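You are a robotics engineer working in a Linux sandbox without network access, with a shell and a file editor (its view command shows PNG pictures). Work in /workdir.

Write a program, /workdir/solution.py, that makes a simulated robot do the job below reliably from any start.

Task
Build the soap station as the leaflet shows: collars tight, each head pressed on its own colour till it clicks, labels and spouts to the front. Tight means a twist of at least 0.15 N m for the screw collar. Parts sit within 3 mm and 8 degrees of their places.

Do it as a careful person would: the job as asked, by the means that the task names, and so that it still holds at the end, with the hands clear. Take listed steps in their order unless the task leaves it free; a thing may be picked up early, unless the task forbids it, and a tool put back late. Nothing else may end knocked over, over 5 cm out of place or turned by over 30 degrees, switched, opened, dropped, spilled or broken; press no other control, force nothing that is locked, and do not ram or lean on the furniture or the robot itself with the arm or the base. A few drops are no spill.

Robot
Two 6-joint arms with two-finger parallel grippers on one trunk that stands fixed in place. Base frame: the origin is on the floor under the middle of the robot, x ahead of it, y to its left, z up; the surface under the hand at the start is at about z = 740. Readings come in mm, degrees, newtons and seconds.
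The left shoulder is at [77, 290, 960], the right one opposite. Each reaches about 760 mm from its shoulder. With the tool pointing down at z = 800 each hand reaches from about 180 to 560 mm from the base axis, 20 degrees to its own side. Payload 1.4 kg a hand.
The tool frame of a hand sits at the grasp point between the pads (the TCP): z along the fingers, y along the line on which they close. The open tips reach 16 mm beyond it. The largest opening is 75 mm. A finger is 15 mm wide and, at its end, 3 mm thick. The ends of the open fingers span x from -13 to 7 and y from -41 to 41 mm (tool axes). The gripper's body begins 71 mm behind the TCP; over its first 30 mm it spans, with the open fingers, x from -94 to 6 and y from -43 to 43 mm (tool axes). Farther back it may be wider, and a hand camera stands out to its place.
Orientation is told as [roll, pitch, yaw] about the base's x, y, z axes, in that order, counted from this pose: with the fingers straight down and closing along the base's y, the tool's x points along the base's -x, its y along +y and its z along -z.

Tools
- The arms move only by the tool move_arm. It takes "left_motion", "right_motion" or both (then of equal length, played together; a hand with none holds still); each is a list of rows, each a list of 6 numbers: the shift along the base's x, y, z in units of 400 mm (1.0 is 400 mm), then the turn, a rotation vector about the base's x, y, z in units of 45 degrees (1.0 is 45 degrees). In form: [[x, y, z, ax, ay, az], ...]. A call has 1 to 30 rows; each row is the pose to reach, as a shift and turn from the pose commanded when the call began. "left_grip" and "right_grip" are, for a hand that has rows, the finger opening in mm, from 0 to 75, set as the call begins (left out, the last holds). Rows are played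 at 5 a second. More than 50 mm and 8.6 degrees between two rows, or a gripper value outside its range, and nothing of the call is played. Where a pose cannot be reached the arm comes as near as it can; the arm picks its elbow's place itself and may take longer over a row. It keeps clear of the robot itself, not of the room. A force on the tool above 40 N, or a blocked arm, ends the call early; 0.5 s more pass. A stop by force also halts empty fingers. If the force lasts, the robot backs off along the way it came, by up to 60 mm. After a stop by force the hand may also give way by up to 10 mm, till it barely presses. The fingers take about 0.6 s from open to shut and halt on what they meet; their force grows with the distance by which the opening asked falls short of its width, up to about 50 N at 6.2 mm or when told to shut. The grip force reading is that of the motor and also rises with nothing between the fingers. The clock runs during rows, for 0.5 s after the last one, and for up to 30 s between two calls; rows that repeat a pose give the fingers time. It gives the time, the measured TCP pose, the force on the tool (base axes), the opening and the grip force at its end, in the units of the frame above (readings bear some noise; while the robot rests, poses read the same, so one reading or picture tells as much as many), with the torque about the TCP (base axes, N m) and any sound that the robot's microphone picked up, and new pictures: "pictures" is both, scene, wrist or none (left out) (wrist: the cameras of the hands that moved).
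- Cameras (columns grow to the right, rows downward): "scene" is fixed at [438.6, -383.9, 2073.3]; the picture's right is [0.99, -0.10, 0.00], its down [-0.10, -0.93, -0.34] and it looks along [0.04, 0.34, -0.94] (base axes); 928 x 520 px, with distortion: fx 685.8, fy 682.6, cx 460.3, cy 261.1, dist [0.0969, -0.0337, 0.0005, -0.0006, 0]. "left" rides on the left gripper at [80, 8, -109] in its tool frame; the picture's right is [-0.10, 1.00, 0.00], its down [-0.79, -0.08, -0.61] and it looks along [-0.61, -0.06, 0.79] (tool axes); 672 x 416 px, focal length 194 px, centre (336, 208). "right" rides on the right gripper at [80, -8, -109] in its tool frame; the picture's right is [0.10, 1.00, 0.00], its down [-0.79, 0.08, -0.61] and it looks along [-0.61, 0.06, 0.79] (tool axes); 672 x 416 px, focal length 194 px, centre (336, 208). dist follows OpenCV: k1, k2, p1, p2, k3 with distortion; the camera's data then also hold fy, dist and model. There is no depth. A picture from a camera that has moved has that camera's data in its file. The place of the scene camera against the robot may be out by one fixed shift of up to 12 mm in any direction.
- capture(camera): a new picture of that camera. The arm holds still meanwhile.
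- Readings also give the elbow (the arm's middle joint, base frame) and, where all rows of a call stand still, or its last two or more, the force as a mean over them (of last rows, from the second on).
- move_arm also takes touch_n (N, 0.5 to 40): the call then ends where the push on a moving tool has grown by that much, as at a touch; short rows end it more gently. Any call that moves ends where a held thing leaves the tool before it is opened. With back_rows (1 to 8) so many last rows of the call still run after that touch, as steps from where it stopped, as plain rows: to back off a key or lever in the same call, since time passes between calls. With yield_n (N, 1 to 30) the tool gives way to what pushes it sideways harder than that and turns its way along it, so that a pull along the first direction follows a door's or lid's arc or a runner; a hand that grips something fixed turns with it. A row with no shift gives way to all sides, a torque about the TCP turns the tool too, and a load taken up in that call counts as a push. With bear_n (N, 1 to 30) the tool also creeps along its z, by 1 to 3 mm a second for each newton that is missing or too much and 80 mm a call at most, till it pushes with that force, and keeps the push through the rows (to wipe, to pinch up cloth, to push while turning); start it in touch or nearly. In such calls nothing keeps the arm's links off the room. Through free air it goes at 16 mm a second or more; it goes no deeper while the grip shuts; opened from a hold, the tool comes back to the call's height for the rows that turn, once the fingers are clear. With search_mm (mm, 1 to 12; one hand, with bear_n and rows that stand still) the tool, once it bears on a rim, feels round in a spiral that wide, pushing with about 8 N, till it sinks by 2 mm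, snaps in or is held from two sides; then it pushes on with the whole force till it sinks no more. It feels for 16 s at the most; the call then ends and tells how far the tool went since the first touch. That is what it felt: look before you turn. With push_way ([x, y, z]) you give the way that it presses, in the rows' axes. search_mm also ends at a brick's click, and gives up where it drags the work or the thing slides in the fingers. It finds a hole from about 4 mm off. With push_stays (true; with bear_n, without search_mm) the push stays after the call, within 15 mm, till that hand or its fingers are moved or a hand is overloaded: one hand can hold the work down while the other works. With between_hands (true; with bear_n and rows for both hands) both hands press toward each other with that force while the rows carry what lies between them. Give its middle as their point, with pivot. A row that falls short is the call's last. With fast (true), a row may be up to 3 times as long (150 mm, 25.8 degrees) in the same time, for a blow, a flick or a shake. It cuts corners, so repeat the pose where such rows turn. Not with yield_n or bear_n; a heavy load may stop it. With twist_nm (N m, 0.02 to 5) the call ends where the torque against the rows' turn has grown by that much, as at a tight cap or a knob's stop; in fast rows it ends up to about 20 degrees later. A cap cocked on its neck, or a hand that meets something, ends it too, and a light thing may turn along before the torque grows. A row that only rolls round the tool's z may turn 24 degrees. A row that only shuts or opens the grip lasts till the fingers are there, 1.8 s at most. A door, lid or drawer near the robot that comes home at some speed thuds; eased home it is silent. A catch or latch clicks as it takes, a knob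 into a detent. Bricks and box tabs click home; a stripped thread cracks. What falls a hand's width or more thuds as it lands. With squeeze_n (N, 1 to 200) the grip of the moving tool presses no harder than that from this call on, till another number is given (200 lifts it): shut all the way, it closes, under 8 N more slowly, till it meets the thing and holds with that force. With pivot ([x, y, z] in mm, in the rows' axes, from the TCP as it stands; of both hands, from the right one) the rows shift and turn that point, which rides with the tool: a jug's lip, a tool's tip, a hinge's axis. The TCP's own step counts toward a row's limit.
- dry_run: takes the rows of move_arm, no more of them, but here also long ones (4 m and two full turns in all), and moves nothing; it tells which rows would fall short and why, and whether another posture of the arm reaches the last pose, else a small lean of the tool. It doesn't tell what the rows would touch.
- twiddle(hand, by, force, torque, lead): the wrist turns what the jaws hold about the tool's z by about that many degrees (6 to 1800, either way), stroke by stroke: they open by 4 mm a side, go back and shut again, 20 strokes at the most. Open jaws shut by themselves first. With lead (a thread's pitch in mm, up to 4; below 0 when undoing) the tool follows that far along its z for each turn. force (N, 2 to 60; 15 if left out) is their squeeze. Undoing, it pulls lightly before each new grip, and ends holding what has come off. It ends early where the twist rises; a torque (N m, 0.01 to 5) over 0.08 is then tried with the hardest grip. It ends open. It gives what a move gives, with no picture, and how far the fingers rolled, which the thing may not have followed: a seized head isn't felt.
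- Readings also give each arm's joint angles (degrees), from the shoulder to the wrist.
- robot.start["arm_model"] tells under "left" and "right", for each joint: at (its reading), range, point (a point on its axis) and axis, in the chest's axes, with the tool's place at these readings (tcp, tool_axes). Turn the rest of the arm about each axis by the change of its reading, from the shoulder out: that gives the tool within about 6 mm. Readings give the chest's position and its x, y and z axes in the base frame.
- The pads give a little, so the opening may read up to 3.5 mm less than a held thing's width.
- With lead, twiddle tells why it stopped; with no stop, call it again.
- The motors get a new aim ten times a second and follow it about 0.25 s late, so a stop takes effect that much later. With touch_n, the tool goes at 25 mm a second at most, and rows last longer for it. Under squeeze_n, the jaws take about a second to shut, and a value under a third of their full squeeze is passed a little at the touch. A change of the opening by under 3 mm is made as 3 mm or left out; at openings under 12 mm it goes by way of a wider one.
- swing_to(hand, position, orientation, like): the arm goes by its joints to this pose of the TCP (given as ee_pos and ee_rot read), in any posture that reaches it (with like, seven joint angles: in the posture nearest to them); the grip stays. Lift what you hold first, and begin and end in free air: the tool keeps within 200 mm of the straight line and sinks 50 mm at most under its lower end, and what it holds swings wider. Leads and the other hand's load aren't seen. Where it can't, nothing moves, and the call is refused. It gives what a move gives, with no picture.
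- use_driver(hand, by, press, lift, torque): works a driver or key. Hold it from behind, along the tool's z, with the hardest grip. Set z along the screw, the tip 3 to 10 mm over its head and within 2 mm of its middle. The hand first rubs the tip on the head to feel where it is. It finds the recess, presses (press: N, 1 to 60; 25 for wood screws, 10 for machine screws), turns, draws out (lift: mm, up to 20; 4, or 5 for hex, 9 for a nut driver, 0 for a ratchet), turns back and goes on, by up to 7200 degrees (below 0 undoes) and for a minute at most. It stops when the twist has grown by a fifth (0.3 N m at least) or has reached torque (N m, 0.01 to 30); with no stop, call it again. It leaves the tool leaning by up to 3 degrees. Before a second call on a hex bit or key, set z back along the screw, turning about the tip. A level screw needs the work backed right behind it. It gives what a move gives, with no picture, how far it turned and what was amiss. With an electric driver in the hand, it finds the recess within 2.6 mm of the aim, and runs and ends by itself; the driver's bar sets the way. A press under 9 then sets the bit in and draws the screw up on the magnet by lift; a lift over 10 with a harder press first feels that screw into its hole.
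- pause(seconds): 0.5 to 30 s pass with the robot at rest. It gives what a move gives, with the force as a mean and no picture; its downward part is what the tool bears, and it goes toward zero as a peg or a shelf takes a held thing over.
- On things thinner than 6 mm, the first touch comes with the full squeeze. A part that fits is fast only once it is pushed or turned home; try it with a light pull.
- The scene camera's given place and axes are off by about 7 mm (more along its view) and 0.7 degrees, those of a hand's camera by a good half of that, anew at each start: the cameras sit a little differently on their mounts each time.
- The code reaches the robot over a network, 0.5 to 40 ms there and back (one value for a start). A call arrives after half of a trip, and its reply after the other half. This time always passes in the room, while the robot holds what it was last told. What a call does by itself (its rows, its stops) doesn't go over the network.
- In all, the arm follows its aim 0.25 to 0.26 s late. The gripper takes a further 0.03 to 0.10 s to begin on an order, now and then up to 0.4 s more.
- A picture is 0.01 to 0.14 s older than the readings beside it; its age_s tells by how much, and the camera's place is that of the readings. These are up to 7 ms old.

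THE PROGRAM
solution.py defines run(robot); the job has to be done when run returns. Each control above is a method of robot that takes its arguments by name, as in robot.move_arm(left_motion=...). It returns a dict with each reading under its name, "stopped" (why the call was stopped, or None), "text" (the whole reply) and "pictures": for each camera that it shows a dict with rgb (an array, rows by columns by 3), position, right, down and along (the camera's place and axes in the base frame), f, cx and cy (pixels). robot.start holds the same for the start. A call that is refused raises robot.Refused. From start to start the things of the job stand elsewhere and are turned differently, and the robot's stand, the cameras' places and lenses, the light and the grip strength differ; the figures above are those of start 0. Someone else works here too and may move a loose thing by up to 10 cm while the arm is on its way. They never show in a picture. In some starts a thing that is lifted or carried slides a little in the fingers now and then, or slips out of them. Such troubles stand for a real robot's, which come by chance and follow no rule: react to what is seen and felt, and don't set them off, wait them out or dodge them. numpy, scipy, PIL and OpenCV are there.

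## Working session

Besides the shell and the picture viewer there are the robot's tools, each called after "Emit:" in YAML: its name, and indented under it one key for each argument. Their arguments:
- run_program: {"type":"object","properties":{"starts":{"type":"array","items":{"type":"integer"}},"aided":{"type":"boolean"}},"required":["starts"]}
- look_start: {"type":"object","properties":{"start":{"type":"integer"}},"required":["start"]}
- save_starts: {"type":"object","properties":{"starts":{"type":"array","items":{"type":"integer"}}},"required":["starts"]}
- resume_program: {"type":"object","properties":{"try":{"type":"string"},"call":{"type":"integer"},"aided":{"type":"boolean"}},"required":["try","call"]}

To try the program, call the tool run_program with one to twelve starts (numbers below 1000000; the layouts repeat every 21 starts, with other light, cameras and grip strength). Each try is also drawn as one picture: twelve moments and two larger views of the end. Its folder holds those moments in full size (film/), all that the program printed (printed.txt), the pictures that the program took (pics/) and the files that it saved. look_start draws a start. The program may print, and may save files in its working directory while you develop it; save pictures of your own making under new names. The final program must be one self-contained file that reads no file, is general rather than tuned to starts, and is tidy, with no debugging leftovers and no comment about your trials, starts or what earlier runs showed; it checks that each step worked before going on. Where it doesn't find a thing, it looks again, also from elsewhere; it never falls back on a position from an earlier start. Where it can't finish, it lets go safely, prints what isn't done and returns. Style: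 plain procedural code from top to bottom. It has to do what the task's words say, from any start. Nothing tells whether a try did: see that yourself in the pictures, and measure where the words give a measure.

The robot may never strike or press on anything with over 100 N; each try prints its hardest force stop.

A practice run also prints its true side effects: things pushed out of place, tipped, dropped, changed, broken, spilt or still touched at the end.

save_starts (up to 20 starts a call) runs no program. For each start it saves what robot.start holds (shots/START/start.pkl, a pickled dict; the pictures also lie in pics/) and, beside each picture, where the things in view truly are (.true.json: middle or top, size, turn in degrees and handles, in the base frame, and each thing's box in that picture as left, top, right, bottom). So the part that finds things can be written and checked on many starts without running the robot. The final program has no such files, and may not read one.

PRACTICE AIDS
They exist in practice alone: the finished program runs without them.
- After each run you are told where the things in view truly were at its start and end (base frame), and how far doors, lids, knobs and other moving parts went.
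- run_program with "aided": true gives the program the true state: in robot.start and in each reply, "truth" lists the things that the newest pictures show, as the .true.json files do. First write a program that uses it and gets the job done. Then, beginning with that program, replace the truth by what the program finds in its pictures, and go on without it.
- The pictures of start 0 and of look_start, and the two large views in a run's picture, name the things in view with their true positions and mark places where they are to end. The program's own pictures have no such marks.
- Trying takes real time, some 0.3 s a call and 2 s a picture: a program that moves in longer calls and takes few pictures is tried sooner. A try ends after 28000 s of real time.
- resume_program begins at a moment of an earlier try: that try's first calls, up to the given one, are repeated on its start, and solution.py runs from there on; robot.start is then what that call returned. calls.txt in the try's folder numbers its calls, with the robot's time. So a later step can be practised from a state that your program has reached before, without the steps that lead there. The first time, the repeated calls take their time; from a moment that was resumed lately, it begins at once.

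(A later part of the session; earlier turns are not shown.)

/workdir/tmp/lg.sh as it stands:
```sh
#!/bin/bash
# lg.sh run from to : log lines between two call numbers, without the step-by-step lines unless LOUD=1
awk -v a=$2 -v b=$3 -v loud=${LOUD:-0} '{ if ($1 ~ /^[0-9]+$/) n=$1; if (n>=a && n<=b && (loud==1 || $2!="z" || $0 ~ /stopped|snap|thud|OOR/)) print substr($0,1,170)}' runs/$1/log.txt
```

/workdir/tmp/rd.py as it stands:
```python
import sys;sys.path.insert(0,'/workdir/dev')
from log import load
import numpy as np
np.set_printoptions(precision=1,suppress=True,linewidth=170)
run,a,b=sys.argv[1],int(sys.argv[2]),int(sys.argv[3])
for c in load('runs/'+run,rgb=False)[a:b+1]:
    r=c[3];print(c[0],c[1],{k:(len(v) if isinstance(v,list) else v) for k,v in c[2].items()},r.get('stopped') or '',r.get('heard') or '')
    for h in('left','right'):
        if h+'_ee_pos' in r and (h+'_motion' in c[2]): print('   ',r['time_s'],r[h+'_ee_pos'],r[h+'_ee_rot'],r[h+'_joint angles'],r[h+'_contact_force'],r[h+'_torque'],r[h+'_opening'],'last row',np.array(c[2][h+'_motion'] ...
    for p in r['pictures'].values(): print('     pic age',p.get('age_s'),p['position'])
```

Emit:
run_program:
  starts: [231,234,250]
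  aided: true

```text
start 231: the program ran to its end; ended at 1460 s after 963 calls; force stops 0; side effects: none; picture: runs/046_start231/film.png
truly, at the start (base frame, mm): soap station holder middle [449.0, -71.0, 799.0], turned -24.0 degrees; locking bar middle [515.0, 106.0, 757.0], turned -63.0 degrees; soap bottle middle [257.0, 40.0, 799.0], turned 91.0 degrees; pump insert middle [710.0, 16.0, 808.0], turned -53.0 degrees; lotion bottle middle [513.0, 379.0, 799.0], turned 16.0 degrees; pump insert middle [746.0, -32.0, 808.0], turned -53.0 degrees; gel bottle middle [370.0, 293.0, 799.0], turned -35.0 degrees; pump insert middle [782.0, -80.0, 808.0], turned -53.0 degrees; screw collar middle [618.0, -55.0, 749.0], turned -68.0 degrees; pump head middle [327.0, 171.0, 749.0], turned -34.0 degrees; screw collar middle [588.0, -227.0, 749.0], turned -47.0 degrees; pump head middle [197.0, 196.0, 749.0], turned -69.0 degrees; screw collar middle [676.0, -220.0, 749.0], turned 29.0 degrees; pump head middle [181.0, 409.0, 749.0], turned 135.0 degrees; bar rest middle [515.0, 106.0, 746.0], turned -63.0 degrees
truly, at the end (base frame, mm): soap station holder middle [401.0, -88.0, 799.0], turned -24.0 degrees; locking bar middle [401.0, -88.0, 848.0], turned -24.0 degrees; soap bottle middle [333.0, -57.0, 811.0], turned -24.0 degrees; pump insert middle [470.0, -119.0, 838.0], turned -78.0 degrees; lotion bottle middle [401.0, -88.0, 811.0], turned -24.0 degrees; pump insert middle [400.0, -88.0, 838.0], turned -70.0 degrees; gel bottle middle [470.0, -119.0, 811.0], turned -24.0 degrees; pump insert middle [333.0, -57.0, 838.0], turned -72.0 degrees; screw collar middle [401.0, -88.0, 867.0], turned -73.0 degrees; pump head middle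 [328.0, -69.0, 901.0], turned -24.0 degrees; screw collar middle [470.0, -119.0, 867.0], turned -62.0 degrees; pump head middle [396.0, -100.0, 901.0], turned -24.0 degrees; screw collar middle [333.0, -57.0, 867.0], turned 12.0 degrees; pump head middle [464.0, -131.0, 901.0], turned -24.0 degrees
76 Trouble: the holder is no longer where it was
963 963 END 1460 s; fitted 13

start 234: the program ran to its end; ended at 1609 s after 1053 calls; force stops 0; side effects: none; picture: runs/046_start234/film.png
truly, at the start (base frame, mm): soap station holder middle [439.0, -32.0, 799.0], turned 72.0 degrees; locking bar middle [570.0, -50.0, 757.0], turned -90.0 degrees; soap bottle middle [595.0, 186.0, 799.0], turned -100.0 degrees; pump insert middle [640.0, -260.0, 808.0], turned -102.0 degrees; lotion bottle middle [651.0, 54.0, 799.0], turned 68.0 degrees; pump insert middle [628.0, -319.0, 808.0], turned -102.0 degrees; gel bottle middle [239.0, 215.0, 799.0], turned -109.0 degrees; pump insert middle [616.0, -377.0, 808.0], turned -102.0 degrees; screw collar middle [372.0, -231.0, 749.0], turned 165.0 degrees; pump head middle [467.0, 152.0, 749.0], turned -103.0 degrees; screw collar middle [467.0, -300.0, 749.0], turned -83.0 degrees; pump head middle [512.0, 222.0, 749.0], turned -105.0 degrees; screw collar middle [361.0, -325.0, 749.0], turned -77.0 degrees; pump head middle [382.0, 312.0, 749.0], turned 141.0 degrees
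truly, at the end (base frame, mm): soap station holder middle [439.0, -32.0, 799.0], turned 72.0 degrees; locking bar middle [440.0, -32.0, 848.0], turned -108.0 degrees; soap bottle middle [416.0, -104.0, 811.0], turned 72.0 degrees; pump insert middle [416.0, -103.0, 838.0], turned -98.0 degrees; lotion bottle middle [439.0, -32.0, 811.0], turned 72.0 degrees; pump insert middle [439.0, -31.0, 838.0], turned -89.0 degrees; gel bottle middle [462.0, 41.0, 811.0], turned 72.0 degrees; pump insert middle [462.0, 41.0, 838.0], turned -103.0 degrees; screw collar middle [462.0, 41.0, 867.0], turned 155.0 degrees; pump head middle [411.0, 196.0, 749.0], turned 158.0 degrees; screw collar middle [439.0, -32.0, 867.0], turned -96.0 degrees; pump head middle [452.0, -36.0, 901.0], turned 72.0 degrees; screw collar middle [416.0, -104.0, 867.0], turned 70.0 degrees; pump head middle [474.0, 36.0, 901.0], turned 72.0 degrees; pump holder middle [628.0, -319.0, 790.0], turned -102.0 degrees
977 Trouble: the purple head slipped out of the fingers
1044 Trouble: no head for the purple pocket can be brought
1045 Trouble: no head for the purple pocket can be brought
1045 Trouble: no head for the purple pocket can be brought
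1052 Trouble: no head for the purple pocket can be brought
1052 Trouble: no head for the purple pocket can be brought
1052 Trouble: no head for the purple pocket can be brought
1052 Trouble: no head for the purple pocket can be brought
1052 Not done: the head for the purple pocket could not be fitted, and the steps after it are left
1053 1053 END 1609 s; fitted 12

start 250: the program ran to its end; ended at 1091 s after 722 calls; force stops 0; side effects: station pump is still touched; picture: runs/046_start250/film.png
truly, at the start (base frame, mm): soap station holder middle [351.0, 23.0, 799.0], turned -36.0 degrees; locking bar middle [575.0, 154.0, 757.0], turned -20.0 degrees; soap bottle middle [355.0, 371.0, 799.0], turned -50.0 degrees; pump insert middle [756.0, 52.0, 808.0], turned -78.0 degrees; lotion bottle middle [424.0, 310.0, 799.0], turned 72.0 degrees; pump insert middle [768.0, -7.0, 808.0], turned -78.0 degrees; gel bottle middle [448.0, 403.0, 799.0], turned 130.0 degrees; pump insert middle [781.0, -65.0, 808.0], turned -78.0 degrees; screw collar middle [587.0, -53.0, 749.0], turned 1.0 degrees; pump head middle [345.0, 196.0, 749.0], turned -63.0 degrees; screw collar middle [564.0, -167.0, 749.0], turned -51.0 degrees; pump head middle [311.0, 280.0, 749.0], turned 87.0 degrees; screw collar middle [609.0, -264.0, 749.0], turned 114.0 degrees; pump head middle [245.0, 445.0, 749.0], turned -30.0 degrees; bar rest middle [575.0, 154.0, 746.0], turned -20.0 degrees
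truly, at the end (base frame, mm): soap station holder middle [351.0, 23.0, 799.0], turned -36.0 degrees; locking bar middle [352.0, 22.0, 849.0], turned -36.0 degrees; soap bottle middle [291.0, 65.0, 812.0], turned -36.0 degrees; pump insert middle [413.0, -23.0, 838.0], turned -70.0 degrees; lotion bottle middle [351.0, 23.0, 811.0], turned -36.0 degrees; pump insert middle [291.0, 58.0, 943.0], turned -125.0 degrees; gel bottle middle [412.0, -22.0, 811.0], turned -36.0 degrees; pump insert middle [351.0, 23.0, 838.0], turned -92.0 degrees; screw collar middle [587.0, -53.0, 749.0], turned 1.0 degrees; pump head middle [345.0, 196.0, 749.0], turned -63.0 degrees; screw collar middle [564.0, -167.0, 749.0], turned -51.0 degrees; pump head middle [311.0, 280.0, 749.0], turned 87.0 degrees; screw collar middle [609.0, -264.0, 749.0], turned 114.0 degrees; pump head middle [245.0, 445.0, 749.0], turned -30.0 degrees; bar rest middle [576.0, 154.0, 746.0], turned -20.0 degrees
534 Trouble: the holder is no longer where it was
722 Trouble: the left hand has no free way
722 Trouble: the left hand has no free way
722 Trouble: the left hand has no free way
722 Trouble: the left hand has no free way
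722 Trouble: the left hand has no free way
722 Trouble: the left hand has no free way
722 Trouble: the left hand has no free way
722 Trouble: the left hand has no free way
722 Trouble: the left hand has no free way
722 Trouble: the left hand has no free way
722 Trouble: the left hand has no free way
722 Trouble: the left hand has no free way
722 Trouble: the left hand has no free way
722 Trouble: the left hand has no free way
722 Trouble: the left hand has no free way
722 Not done: the insert for the teal pocket could not be fitted, and the steps after it are left
722 Not done: the left hand has no free way
722 Not done: the left hand has no free way
722 722 END 1091 s; fitted 6
```

```bash
cd /workdir; tmp/lg.sh 046_start234 960 1053 | head -50; echo; tmp/lg.sh 046_start250 480 722 | head -90
```

```text
961 state 1461 s cpu 113
961 take left purple head w27 [ -6.7 380.  762.3  66.7  40.    0. ] in thing [-91.  40.   0.]
    965 TRUE pump head on holder [292.6  89.8] foot 0.0 yaw 78 tilt 0
965 take_stock 
    965 fit purple head 1 0.66 48 [ 0.2 -0.  -0.   0.3 -0.3 -3.8]
    972 TRUE pump head on holder [292.6  89.8] foot 0.0 yaw 78 tilt 0
    972 fit purple head 1 0.46 43 [-0.1  0.1  0.1 -0.5  0.2  0.5]
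    976 TRUE pump head on holder [291.6  89.5] foot 30.0 yaw 79 tilt 0
    976 fit purple head 1 0.68 26 [-0.1  0.2  0.3 -0.4  0.2  0.2]
976 line_up [-48.7 533.3 913.3  30.6  40.    0.5]
      977 z 171.5 lag [0. 0. 0.] yaw 63 F [-1.1, -0.5, -1.6] Mz 0.04 op 0.0 stopped in row 5 (left hand): the held thing left the tool; the commanded pose is now the meas
Trouble: the purple head slipped out of the fingers
977 state 1485 s cpu 115
977 let_go 
979 look_round 
1033 search purple head
Trouble: no head for the purple pocket can be brought
1045 state 1595 s cpu 119
Trouble: no head for the purple pocket can be brought
Trouble: no head for the purple pocket can be brought
1045 check 
    1047 TRUE pump head on holder [208.2  97.1] foot 0.0 yaw 86 tilt 180
    1047 fit holder 13 0.41 423 [-0.2  0.2 -0.3 -0.2  0.8  1.6]
    1047 fit teal head 1 0.26 26 [ 0.2  0.2  0.2  0.2 -0.4 -0.3]
    1050 TRUE pump head on holder [ 75.5 -12.3] foot 152.0 yaw 0 tilt 0
    1050 fit holder 13 0.41 642 [ 0.1  0.2 -0.4 -2.  -1.  -0.9]
    1050 fit teal head 1 0.49 37 [-0.1  0.2 -1.7 -0.1  0.  -0.8]
1050 state 1601 s cpu 121
1050 check 
    1052 TRUE pump head on holder [ 75.5 -12.3] foot 152.0 yaw 0 tilt 0
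    1052 fit holder 13 0.4 641 [ 0.1  0.2 -0.4 -2.  -1.1 -1. ]
    1052 fit orange head 1 0.5 46 [ 0.2  0.3 -0.1 -0.3  0.2  0. ]
1052 state 1602 s cpu 122
Trouble: no head for the purple pocket can be brought
Trouble: no head for the purple pocket can be brought
Trouble: no head for the purple pocket can be brought
Trouble: no head for the purple pocket can be brought
Not done: the head for the purple pocket could not be fitted, and the steps after it are left
1053 END 1609 s; fitted 12

    483 TRUE pump insert on holder [-88.2 -77.7] foot 142.0 yaw -59 tilt 1
    483 fit insert 1 1 0.66 94 [-1.  -0.1 -0.1  0.3 -0.7  0.1]
    483 fit holder 6 0.58 39 [-0.   0.1 -0.1  0.  -1.4  0.2]
    EST insert 1 [-91.8 -76.5 236.3] 120.3 ERR insert [-1.3  3.  -0.5] lean 87
    483 fit orange bottle 1 0.0 0 [ 0.  0. -0.  0.  0.  0.]
    487 TRUE pump insert on holder [ 0.6 -0.8] foot 81.0 yaw -59 tilt 0
    487 fit insert 1 1 0.75 63 [-1.7 -0.5  0.1  0.2 -0.9  0.1]
    487 fit holder 6 0.35 222 [ 0.5 -0.2  0.1 -0.4  0.2 -1. ]
    EST insert 1 [  1.9   2.2 176.3] 119.7 ERR insert [ 3.7  1.8 -0.5] lean 86
    487 fit orange bottle 1 0.28 32 [ 0.  -0.   0.  -0.1 -0.3 -0. ]
488 lower 
    505 TRUE pump insert on holder [-1. -2.] foot 35.0 yaw -59 tilt 1
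    505 fit insert 1 1 0.84 12 [-0.6 -0.1 -0.   0.1 -0.1 -0.7]
505 let_go 
507 state 743 s cpu 65
507 check 
    509 TRUE pump insert on holder [0. 0.] foot 35.0 yaw -56 tilt 0
    509 fit holder 7 0.43 260 [ 1.  -0.6 -0.8  0.8  1.2 -0.9]
    509 fit insert 1 1 0.6 60 [ 1.5  0.5  1.4  0.2 -0.7 -0.1]
509 state 744 s cpu 65
509 take left insert 2 w13 [-23.3 760.3 854.   -4.6  85.    0. ] in thing [-131.8   85.     0. ]
    515 TRUE pump insert on holder [355.  220.8] foot 5.0 yaw -42 tilt 0
515 take_stock 
    515 fit block 2 0.41 135 [-0.5  0.8  0.4  0.4  4.   0.3]
    522 TRUE pump insert on holder [355.  220.8] foot 5.0 yaw -42 tilt 0
    522 fit block 2 0.69 134 [-0.1  0.3 -0.3  0.7 -1.8 -0.4]
    526 TRUE pump insert on holder [358.8 222.4] foot 118.0 yaw -42 tilt 1
    526 fit insert 2 1 0.53 100 [ 1.9 -2.3 -2.7 -0.   0.8  0.5]
526 line_up [-43.8 319.3 883.8 -27.2  88.1 -11.6]
    530 TRUE pump insert on holder [-108.    41.4] foot 144.0 yaw -97 tilt 2
    530 fit insert 2 1 0.48 99 [ 0.6 -0.2  0.6  0.4 -0.3 -1.1]
    530 fit holder 7 0.34 72 [ 0.3 -0.2  0.4  2.6  1.9 -3.1]
    EST insert 2 [-113.5   48.1  238.9] 80.7 ERR insert [-8.4  3.6 -0.9] lean 88
    530 fit purple bottle 1 0.0 0 [ 0. -0. -0.  0. -0.  0.]
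    534 TRUE pump insert on holder [-58.8  -0.7] foot 130.0 yaw -94 tilt 2
    534 fit insert 2 1 0.09 107 [-1.6  3.  -2.8 -1.4  0.   8.9]
    534 fit insert 2 1 0.09 107 [-1.6  3.  -2.8 -1.4  0.   8.9]
    534 fit insert 2 1 0.1 110 [ 0.   1.1 -2.8 -0.9  0.5  0. ]
    534 fit insert 2 1 0.14 102 [-0.2  1.3 -3.1 -0.9  0.9  2.2]
    534 fit insert 2 1 0.09 124 [-1.6  2.5 -4.  -1.6  0.3 -4.8]
    534 fit insert 2 1 0.23 93 [ 4.6 -1.5 -5.2 -0.7  2.2 -0.4]
    534 fit insert 2 1 0.1 106 [ 0.4  0.5 -0.3 -0.3  0.2  0.4]
    534 fit insert 2 1 0.08 115 [-3.5  1.7  3.   0.1 -1.7  2.8]
    534 fit insert 2 1 0.11 103 [ 4.7 -1.7 -4.9 -0.6  2.2  6.2]
    534 fit insert 2 1 0.12 131 [-1.2  2.2 -3.6 -1.4  0.3  2.4]
    534 fit insert 2 1 0.21 95 [ 6.9 -4.2 -2.8  0.6  2.5  1.8]
    534 fit insert 2 1 0.14 102 [ 0.5 -1.1 -0.9 -0.1  0.1  0. ]
    534 fit insert 2 1 0.12 107 [ 1.4 -0.8 -2.3  0.   1.  -2.9]
    534 fit insert 2 1 0.15 101 [-0.8 -0.5  1.2  0.3 -0.4 -2.3]
    534 fit insert 2 1 0.11 125 [-0.   1.3 -2.2 -1.   0.2 -2.1]
    534 fit insert 2 1 0.12 98 [-4.4  2.2  1.9 -0.4 -1.9 -0.4]
    534 fit insert 2 1 0.13 103 [-1.6  0.3  2.2  0.4 -0.9  5.7]
    534 fit insert 2 1 0.15 107 [-0.8  1.7 -2.6 -0.8  0.2  6.6]
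    534 fit insert 2 1 0.15 102 [-5.5  3.2  4.1 -0.3 -2.5  8. ]
    534 fit insert 2 1 0.13 124 [-1.2  1.4 -1.4 -0.7 -0.1  6.5]
    534 fit insert 2 1 0.11 97 [-6.9  3.9  3.3 -0.7 -2.9  3.7]
    534 fit holder 7 0.04 127 [-0.  -0.1 -0.1 -0.9  0.4  0. ]
    534 fit holder 7 0.06 144 [-0.2 -0.1  0.9 -2.5  4.4  2.7]
    534 fit holder 7 0.21 95 [  0.9   2.5  -1.5  -0.8  -4.5 -11. ]
Trouble: the holder is no longer where it was
534 state 790 s cpu 69
534 set_down 
    540 TRUE pump insert on holder [355.6 220. ] foot 113.0 yaw -39 tilt 4
    540 fit insert 2 1 0.53 98 [ 4.  -3.4 -2.2  0.4  1.2  1.2]
540 lower 
550 let_go 
552 look_round 
609 search holder
621 make_sure_of_front holder
621 take left insert 2 w13 [-23.4 762.  853.7   2.   86.1  -6.4] in thing [-131.1   85.     0. ]
    626 TRUE pump insert on holder [356.6 222. ] foot 5.0 yaw -38 tilt 0
626 take_stock 
    626 fit block 2 0.44 134 [-0.1 -0.2 -0.5 -1.7 -0.4  0.6]
    633 TRUE pump insert on holder [356.6 222. ] foot 5.0 yaw -38 tilt 0
    633 fit block 2 0.77 132 [ 0.1  0.   0.1  0.7 -0.2  0.1]
    637 TRUE pump insert on holder [358.  221.8] foot 117.0 yaw -34 tilt 1
    637 fit insert 2 1 0.57 94 [ 2.5 -2.7  0.5  0.   0.9  1.1]
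637 line_up [-44.1 323.3 878.8 -32.2  88.3 -10.2]
    641 TRUE pump insert on holder [-86.1  21.5] foot 148.0 yaw -92 tilt 3
    641 fit insert 2 1 0.57 99 [ 0.7 -0.3 -0.6  0.4 -0.3 -0.6]
    641 fit holder 7 0.32 55 [ 0.2  0.   0.8 -1.   3.2 -4. ]
    EST insert 2 [-88.6  26.9 243.4] 79.0 ERR insert [-5.5  2.7 -0.4] lean 88
    641 fit purple bottle 1 0.0 0 [ 0. -0. -0.  0.  0.  0.]
    645 TRUE pump insert on holder [-70.8   0.5] foot 81.0 yaw -92 tilt 3
    645 fit insert 2 1 0.59 47 [-0.2  0.2 -0.4  0.   0.   0. ]
    645 fit holder 7 0.32 345 [ 0.1  0.  -0.3  2.3 -1.1 -1.2]
    EST insert 2 [-74.8   5.9 176.3] 79.8 ERR insert [-6.2  2.5 -0.5] lean 89
    645 fit purple bottle 1 0.24 59 [-0.   0.   0.   0.1 -0.9 -0.1]
646 lower 
    659 TRUE pump insert on holder [-69.3  -3.3] foot 60.0 yaw -91 tilt 2
```

View /workdir/runs/046_start250/film.png

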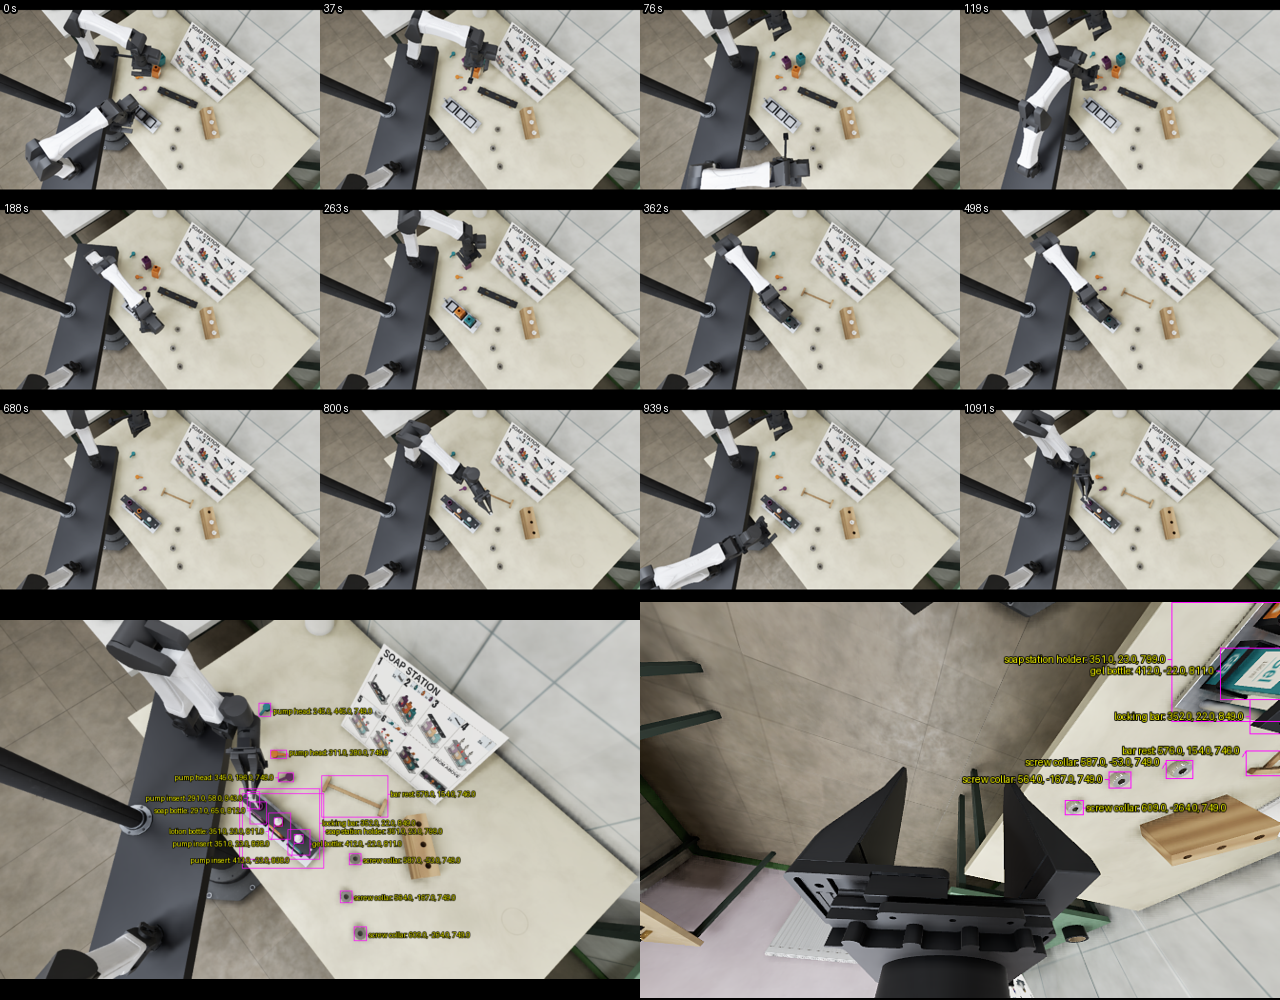

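```bash
cd /workdir; LOUD=1 tmp/lg.sh 046_start250 646 722 | grep -v "^Trouble" | grep -v " fit insert" | head -100; python tmp/rd.py 046_start250 527 533 2>/dev/null | cut -c1-250 | head -20; python dev/m.py tmp/m.jpg 2 0.9 runs/046_start250/ov/{530,534,641,645}.jpg
```

```text
646 lower 
      647 z 180.5 lag [ 2.9  2.7 -0.7] yaw -36 F [2.2, -1.3, -2.9] Mz -0.02 op 12.0   
      648 z 178.5 lag [2.1 2.1 0.3] yaw -28 F [1.0, 1.0, 2.7] Mz -0.03 op 12.0   
      649 z 174.2 lag [ 1.9  1.  -1. ] yaw -27 F [1.2, 0.7, 1.6] Mz -0.04 op 12.0   
      650 z 171.9 lag [ 0.5  0.5 -0.2] yaw -29 F [0.5, 1.2, 2.6] Mz 0.0 op 12.0   
      651 z 168.4 lag [ 0.4  0.5 -0.7] yaw -53 F [2.0, 0.0, -4.1] Mz -0.08 op 12.0   
      652 z 166.0 lag [-0.6  0.6 -0.1] yaw -42 F [-1.3, 1.1, 3.3] Mz 0.01 op 12.0   
      653 z 163.3 lag [0.4 0.9 0.8] yaw -32 F [-1.6, 1.3, 3.4] Mz -0.01 op 12.0   
      654 z 160.6 lag [0.5 0.3 1.7] yaw -42 F [0.3, -0.3, 0.7] Mz 0.02 op 12.0   
      655 z 158.8 lag [ 0.9 -0.   3.7] yaw -57 F [-2.6, 2.1, 5.0] Mz 0.04 op 12.0   
      656 z 158.0 lag [0.7 0.3 6.5] yaw -74 F [-2.7, 2.6, 5.8] Mz 0.03 op 12.0   
      657 z 159.4 lag [ 0.7 -0.3  2.5] yaw -56 F [-2.4, 1.5, 3.9] Mz -0.01 op 12.0   
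    659 TRUE pump insert on holder [-69.3  -3.3] foot 60.0 yaw -91 tilt 2
    HELD z 150.0 sunk -0.2
660 line_up [-44.2 322.7 879.1 -21.4  89.3 -19.8]
    663 TRUE pump insert on holder [-89.1  20.6] foot 148.0 yaw -91 tilt 3
    HELD z 239.6 sunk 0.1
    663 fit holder 7 0.37 51 [ 0.2 -0.   0.8  0.1  3.1 -3.7]
    EST insert 2 [-91.8  26.4 243.3] 79.5 ERR insert [-3.6  5.3 -0.5] lean 89
    663 fit purple bottle 1 0.0 0 [ 0. -0. -0.  0.  0.  0.]
    667 TRUE pump insert on holder [-70.2  -0.3] foot 80.0 yaw -90 tilt 3
    HELD z 169.9 sunk 0.4
    667 fit holder 7 0.38 322 [-0.2  0.  -0.5  0.2 -1.3 -1.2]
    EST insert 2 [-73.6   4.  174.9] 79.9 ERR insert [-5.1  2.1 -0.9] lean 89
    667 fit purple bottle 1 0.22 60 [ 0.1  0.2 -0.3 -0.5 -0.7 -0.1]
668 lower 
      669 z 180.9 lag [ 2.4  2.6 -0.5] yaw -30 F [-0.8, 1.7, -4.0] Mz -0.05 op 12.0   
      670 z 178.4 lag [2.3 2.3 0. ] yaw -12 F [0.0, 0.3, 2.6] Mz -0.01 op 12.0   
      671 z 175.8 lag [1.9 1.4 0.4] yaw -10 F [1.6, 1.3, 0.5] Mz -0.01 op 12.0   
      672 z 173.1 lag [1.9 0.2 0.8] yaw -10 F [-0.5, 2.8, 2.0] Mz -0.07 op 12.0   
      673 z 169.4 lag [-0.1  0.2  0. ] yaw -8 F [-0.3, 0.4, 3.4] Mz 0.01 op 12.0   
      674 z 168.2 lag [0. 0. 0.] yaw -28 F [-0.6, 0.5, 0.6] Mz 0.03 op 12.0   OOR
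      675 z 164.6 lag [ 0.6 -0.1  1.9] yaw -23 F [0.3, 1.8, 0.0] Mz -0.05 op 12.0   
      676 z 162.3 lag [ 0.5 -0.   3.2] yaw -25 F [1.4, 1.6, 0.3] Mz -0.01 op 12.0   
      677 z 161.5 lag [0. 0. 0.] yaw -24 F [-1.3, 1.2, 2.8] Mz 0.0 op 12.0   OOR
      678 z 162.5 lag [1.9 0.5 2. ] yaw -47 F [0.9, -0.8, -3.3] Mz -0.04 op 12.0   
    680 TRUE pump insert on holder [-69.3  -3.3] foot 63.0 yaw -91 tilt 2
    HELD z 153.2 sunk -0.4
681 line_up [ -44.3  322.9  879.    89.1   89.7 -129.5]
    687 TRUE pump insert on holder [-110.4   39.7] foot 148.0 yaw -90 tilt 2
    HELD z 239.3 sunk 0.0
    687 fit holder 7 0.35 53 [ 0.3  0.   0.9 -0.4  3.5 -3.5]
    EST insert 2 [-112.3   45.6  242.6] 78.4 ERR insert [ 4.8  4.6 -1.2] lean 90
    687 fit purple bottle 1 0.0 0 [-0. -0. -0.  0.  0.  0.]
    691 TRUE pump insert on holder [-71.2  -2.3] foot 83.0 yaw -88 tilt 2
    HELD z 172.6 sunk 0.6
    691 fit holder 7 0.34 341 [-0.2 -0.  -0.5  0.4 -0.8 -1.6]
    EST insert 2 [-74.5   1.5 177.8] 80.3 ERR insert [ 0.1 -6.2 -1. ] lean 89
    691 fit purple bottle 1 0.19 57 [ 0.1  0.2 -0.3 -0.4 -1.  -0.2]
      692 z 182.2 lag [0. 0. 0.] yaw -125 F [0.8, -0.6, -3.8] Mz 0.03 op 12.0   OOR
692 lower 
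      693 z 183.9 lag [1.2 1.  2.9] yaw -130 F [-0.4, 0.5, -1.7] Mz 0.02 op 12.0   
      694 z 181.1 lag [1.1 0.4 3.1] yaw -87 F [-3.1, 1.7, 2.2] Mz -0.04 op 12.0   
      695 z 179.6 lag [1.5 0.8 4.5] yaw -56 F [-0.1, 0.6, 1.4] Mz -0.02 op 12.0   
      696 z 179.6 lag [0. 0. 0.] yaw -56 F [-0.5, 0.2, 2.7] Mz 0.02 op 12.0   OOR
      697 z 178.7 lag [0. 0. 0.] yaw -26 F [0.4, 0.1, 2.4] Mz -0.02 op 12.0   OOR
      698 z 177.1 lag [0. 0. 0.] yaw -23 F [0.2, -0.2, 1.7] Mz 0.01 op 12.0   OOR
      699 z 175.2 lag [0. 0. 0.] yaw -7 F [-1.1, 0.7, 2.4] Mz 0.05 op 12.0   OOR
      700 z 175.8 lag [0. 0. 0.] yaw -19 F [2.1, 0.3, -3.2] Mz 0.03 op 12.0   OOR
    702 TRUE pump insert on holder [-70.7  -3.1] foot 77.0 yaw -89 tilt 1
    HELD z 166.0 sunk 0.1
703 line_up [-44.3 323.3 879.5 141.4  87.9 179.4]
    706 TRUE pump insert on holder [-89.8  16.4] foot 149.0 yaw -89 tilt 3
    HELD z 240.2 sunk -0.3
    706 fit holder 7 0.56 29 [ 0.3  0.1  0.9 -1.1  4.5 -4.4]
    EST insert 2 [-92.7  21.6 244.3] 79.6 ERR insert [ 5.3 -3.1 -1.5] lean 88
    706 fit purple bottle 1 0.0 0 [-0.  0.  0. -0. -0.  0.]
      708 z 200.8 lag [0. 0. 0.] yaw 139 F [-0.2, -0.6, 2.7] Mz -0.03 op 12.0   OOR
    710 TRUE pump insert on holder [-70.7  -3.1] foot 102.0 yaw -88 tilt 2
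    HELD z 191.2 sunk 0.3
    710 fit holder 7 0.45 252 [-0.9 -0.2  0.1  2.4 -5.1 -0.5]
    EST insert 2 [-75.5   2.7 196.3] 80.5 ERR insert [ 8.6 -2.8 -1.5] lean 88
    710 fit purple bottle 1 0.75 26 [-0.  -0.  -0.  -0.1 -0.2 -0. ]
      711 z 198.2 lag [0. 0. 0.] yaw 136 F [-1.3, 2.2, 2.1] Mz -0.02 op 12.0   OOR
711 lower 
      712 z 197.2 lag [0. 0. 0.] yaw 146 F [1.6, 0.2, -0.4] Mz 0.03 op 12.0   OOR
      713 z 195.6 lag [0. 0. 0.] yaw 142 F [0.5, -0.1, 2.4] Mz -0.03 op 12.0   OOR
      714 z 192.0 lag [0. 0. 0.] yaw 117 F [-1.2, 0.9, -3.6] Mz -0.03 op 12.0   OOR
      715 z 190.5 lag [0. 0. 0.] yaw 109 F [-0.1, 0.2, 2.1] Mz -0.05 op 12.0   OOR
      716 z 188.0 lag [0. 0. 0.] yaw 99 F [-2.1, 1.8, 2.1] Mz -0.06 op 12.0   OOR
      717 z 186.1 lag [0. 0. 0.] yaw 99 F [-0.6, 0.6, 1.7] Mz 0.01 op 12.0   OOR
      718 z 183.5 lag [0. 0. 0.] yaw 68 F [-1.8, -0.3, 2.4] Mz 0.0 op 12.0   OOR
      719 z 184.8 lag [0. 0. 0.] yaw 83 F [0.0, 0.2, -2.9] Mz -0.05 op 12.0   OOR
    721 TRUE pump insert on holder [-70.1  -3.9] foot 86.0 yaw -89 tilt 1
    HELD z 174.9 sunk 0.3
722 line_up [ -44.4  323.8  879.6  139.3   86.2 -179.9]
722 state 1091 s cpu 83
722 set_down 
722 set_down 
722 set_down 
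722 set_down 
722 set_down 
722 set_down 
722 set_down 
722 set_down 
722 set_down 
722 set_down 
722 set_down 
722 set_down 
722 set_down 
527 move_arm {'left_motion': 13}  
    779.8 [587.6, 63.6, 1026.9] [5.1, -86.8, -37.7] [20.9, 22.5, 0.0, 109.5, -38.7, 78.3, -1.0] [2.3, -1.0, -2.8] [-0.05, -0.02, 0.05] 11.8 last row [-171.    64.2   61.1   -0.2   -0.7   -4.5]
528 move_arm {'left_motion': 13}  
    782.9 [284.0, 135.6, 996.6] [10.3, -87.8, -93.5] [0.3, -22.0, 0.0, 158.3, -29.0, 7.4, -17.6] [0.0, -0.9, -2.0] [0.05, 0.01, 0.04] 11.8 last row [-306.    73.2  -30.9   -0.6   -0.6  -50.8]
529 pause {'seconds': 0.5}  
530 capture {'camera': 'left'}  
     pic age 0.034 [280.3 247.9 920.3]
531 move_arm {'left_motion': 8}  
    786.1 [291.7, 76.6, 990.1] [41.3, -88.4, -125.6] [15.4, -11.3, 0.0, 159.5, -54.8, 21.3, -4.3] [-1.9, 3.0, 0.3] [0.02, -0.04, -0.03] 11.8 last row [  9.5 -59.3  -7.5  -0.5  -0.5  -0.3]
532 move_arm {'left_motion': 8}  
    788.8 [300.3, 73.0, 967.8] [108.2, -78.9, 168.4] [15.8, 7.0, 0.0, 164.2, -90.3, 22.3, -2.1] [-2.1, -1.4, 31.0] [-0.2, 0.96, -0.03] 14.4 last row [ -0.4   0.1 -58.8  -0.    0.   -0. ]
533 pause {'seconds': 0.5}  
```

View /workdir/tmp/m.jpg

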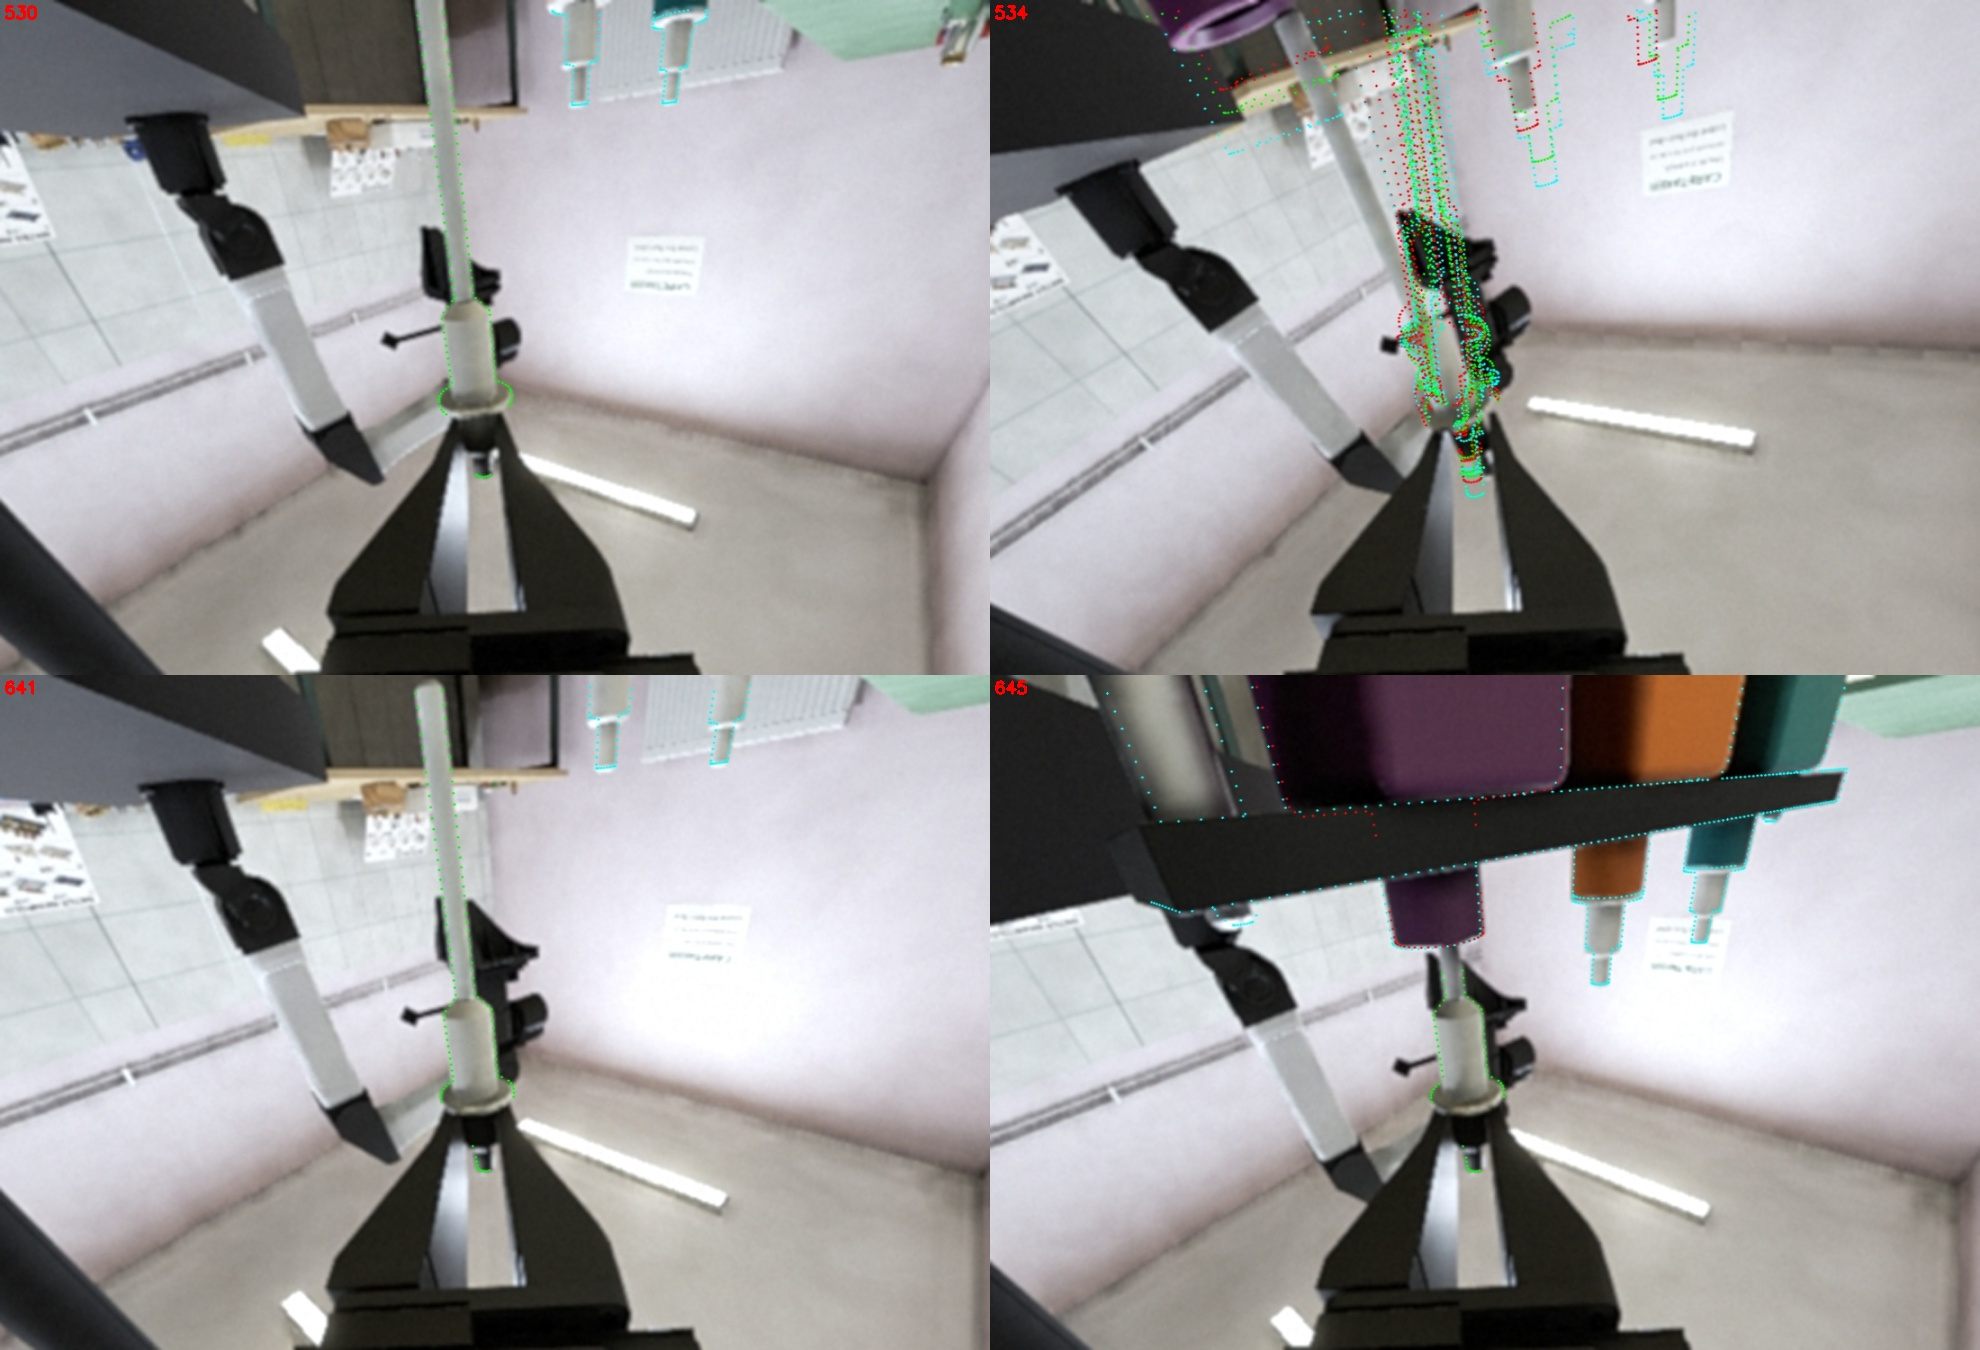

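```bash
cd /workdir; for r in runs/03[1-7]*/ runs/04[56]*/; do s=${r##*start}; s=${s%/}; l=$((s%21)); [ -f $r/log.txt ] || continue; awk -v r=${r:5:12} -v l=$l '/ take .* insert/{t=$3" "$4$5; n=split($0,a,"[][]"); split(a[2],b," "); d=b[2]; lean=b[5]; c=0; on=(lean>55)} / take /&&!/insert/{on=0} on&&/line_up/{split($0,a,"[][]"); lu=a[2]; c++} on&&/EST insert/{split($0,a,"[][]"); e=a[4]} on&&/let_go/{print r,"L"l,t,d,lean,"| put",lu,"| n",c,"err",e; on=0}' $r/log.txt; done | cut -c1-150; python dev/m.py tmp/m.jpg 2 0.9 runs/046_start250/ov/{633,637}.jpg
```

```text
031_start119 L14 right insert3 639.6 60. | put  42.9 497.2 887.3 -42.9  59.7  -0.2 | n 1 err  1.3 -0.4 -1.8
032_start118 L13 right insert1 638.1 60. | put  39.5 465.8 889.  -11.2  59.8   0.2 | n 1 err  2.7 -0.5 -1.2
033_start145 L19 left insert3 731.5 78. | put -42.3 470.3 884.3  38.3  80.1  -1.6 | n 1 err -0.4  0.7 -0.2
033_start145 L19 right insert1 753.5 85. | put  48.6 433.  882.5 -50.1  86.7   6.1 | n 1 err  1.3  0.6 -0.1
033_start145 L19 left insert2 764.4 85. | put -43.7 322.6 881.6 -38.   86.6  -4.7 | n 1 err -0.7  0.2 -0.9
037_start147 L0 left insert3 701.3 70. | put -41.1 603.  887.6  -4.5  70.2   0.9 | n 1 err  3.8  0.2 -0.5
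037_start147 L0 right insert2 730.5 78. | put  30.6 446.8 883.9 -14.2  78.9  -1.4 | n 1 err  2.8 -0.3  0.8
037_start147 L0 right insert1 748.9 85. | put  39.6 408.7 881.2 -46.1  85.4   1.5 | n 1 err  2.4 -0.5 -0.2
037_start161 L14 right insert3 644.4 60. | put  42.4 502.4 889.4 -41.   59.9  -0.3 | n 1 err -0.7 -0.4 -0.5
037_start166 L19 left insert3 731. 85. | put -43.1 471.5 883.6  45.7  86.1   2.  | n 1 err -0.2  1.2  0.1
037_start166 L19 right insert1 749.4 85. | put  48.5 428.5 881.9 -44.2  86.2   0.5 | n 1 err 1.6 0.3 0.1
037_start166 L19 right insert2 753.5 85. | put  56.4 423.8 881.8  48.5  86.4  -3.  | n 1 err -0.6 -0.   0. 
045_start210 L0 left insert3 702. 70. | put -41.1 602.  886.2  -3.7  70.3  -0.4 | n 1 err  1.9  0.3 -0.4
045_start210 L0 right insert2 731.5 78. | put  30.5 448.  886.3 -13.6  79.   -0.6 | n 1 err  1.2 -1.1  0.4
045_start210 L0 right insert1 749.9 85. | put  39.5 409.  882.8 -43.3  85.3   0.  | n 1 err  0.5 -1.1  0.1
045_start231 L0 left insert3 702.3 70. | put -46.8 639.4 887.1  -3.   70.4  -0.5 | n 1 err 1.2 0.1 0.6
045_start231 L0 right insert2 731.7 78. | put  23.2 406.2 886.9  30.3  80.6  -1.2 | n 1 err -2.5 -0.4 -0.2
045_start231 L0 right insert1 750. 85. | put  33.5 364.4 880.1 -48.   86.9   5.3 | n 1 err 4.2 1.2 0.9
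046_start231 L0 left insert3 702.3 70. | put -45.3 578.1 888.   -0.3  70.6   0.7 | n 1 err 2.9 0.6 0.3
046_start231 L0 right insert2 731.6 78. | put  32.6 397.3 885.9 -35.4  79.3  -0.3 | n 1 err  4.4  0.4 -0.1
046_start231 L0 right insert1 750.1 85. | put  42.5 361.4 881.7 -51.3  86.9   4.9 | n 1 err  1.7  0.7 -0. 
046_start250 L19 left insert3 731.7 85. | put -43.1 470.9 883.6  47.7  84.5  -0.1 | n 1 err -0.4  1.1  0.3
046_start250 L19 right insert1 750.8 85. | put  48.5 429.6 884.3 -50.4  86.6   6.6 | n 1 err  3.7  1.8 -0.5
046_start250 L19 left insert2 760.3 85. | put -43.8 319.3 883.8 -27.2  88.1 -11.6 | n 1 err -8.4  3.6 -0.9
```

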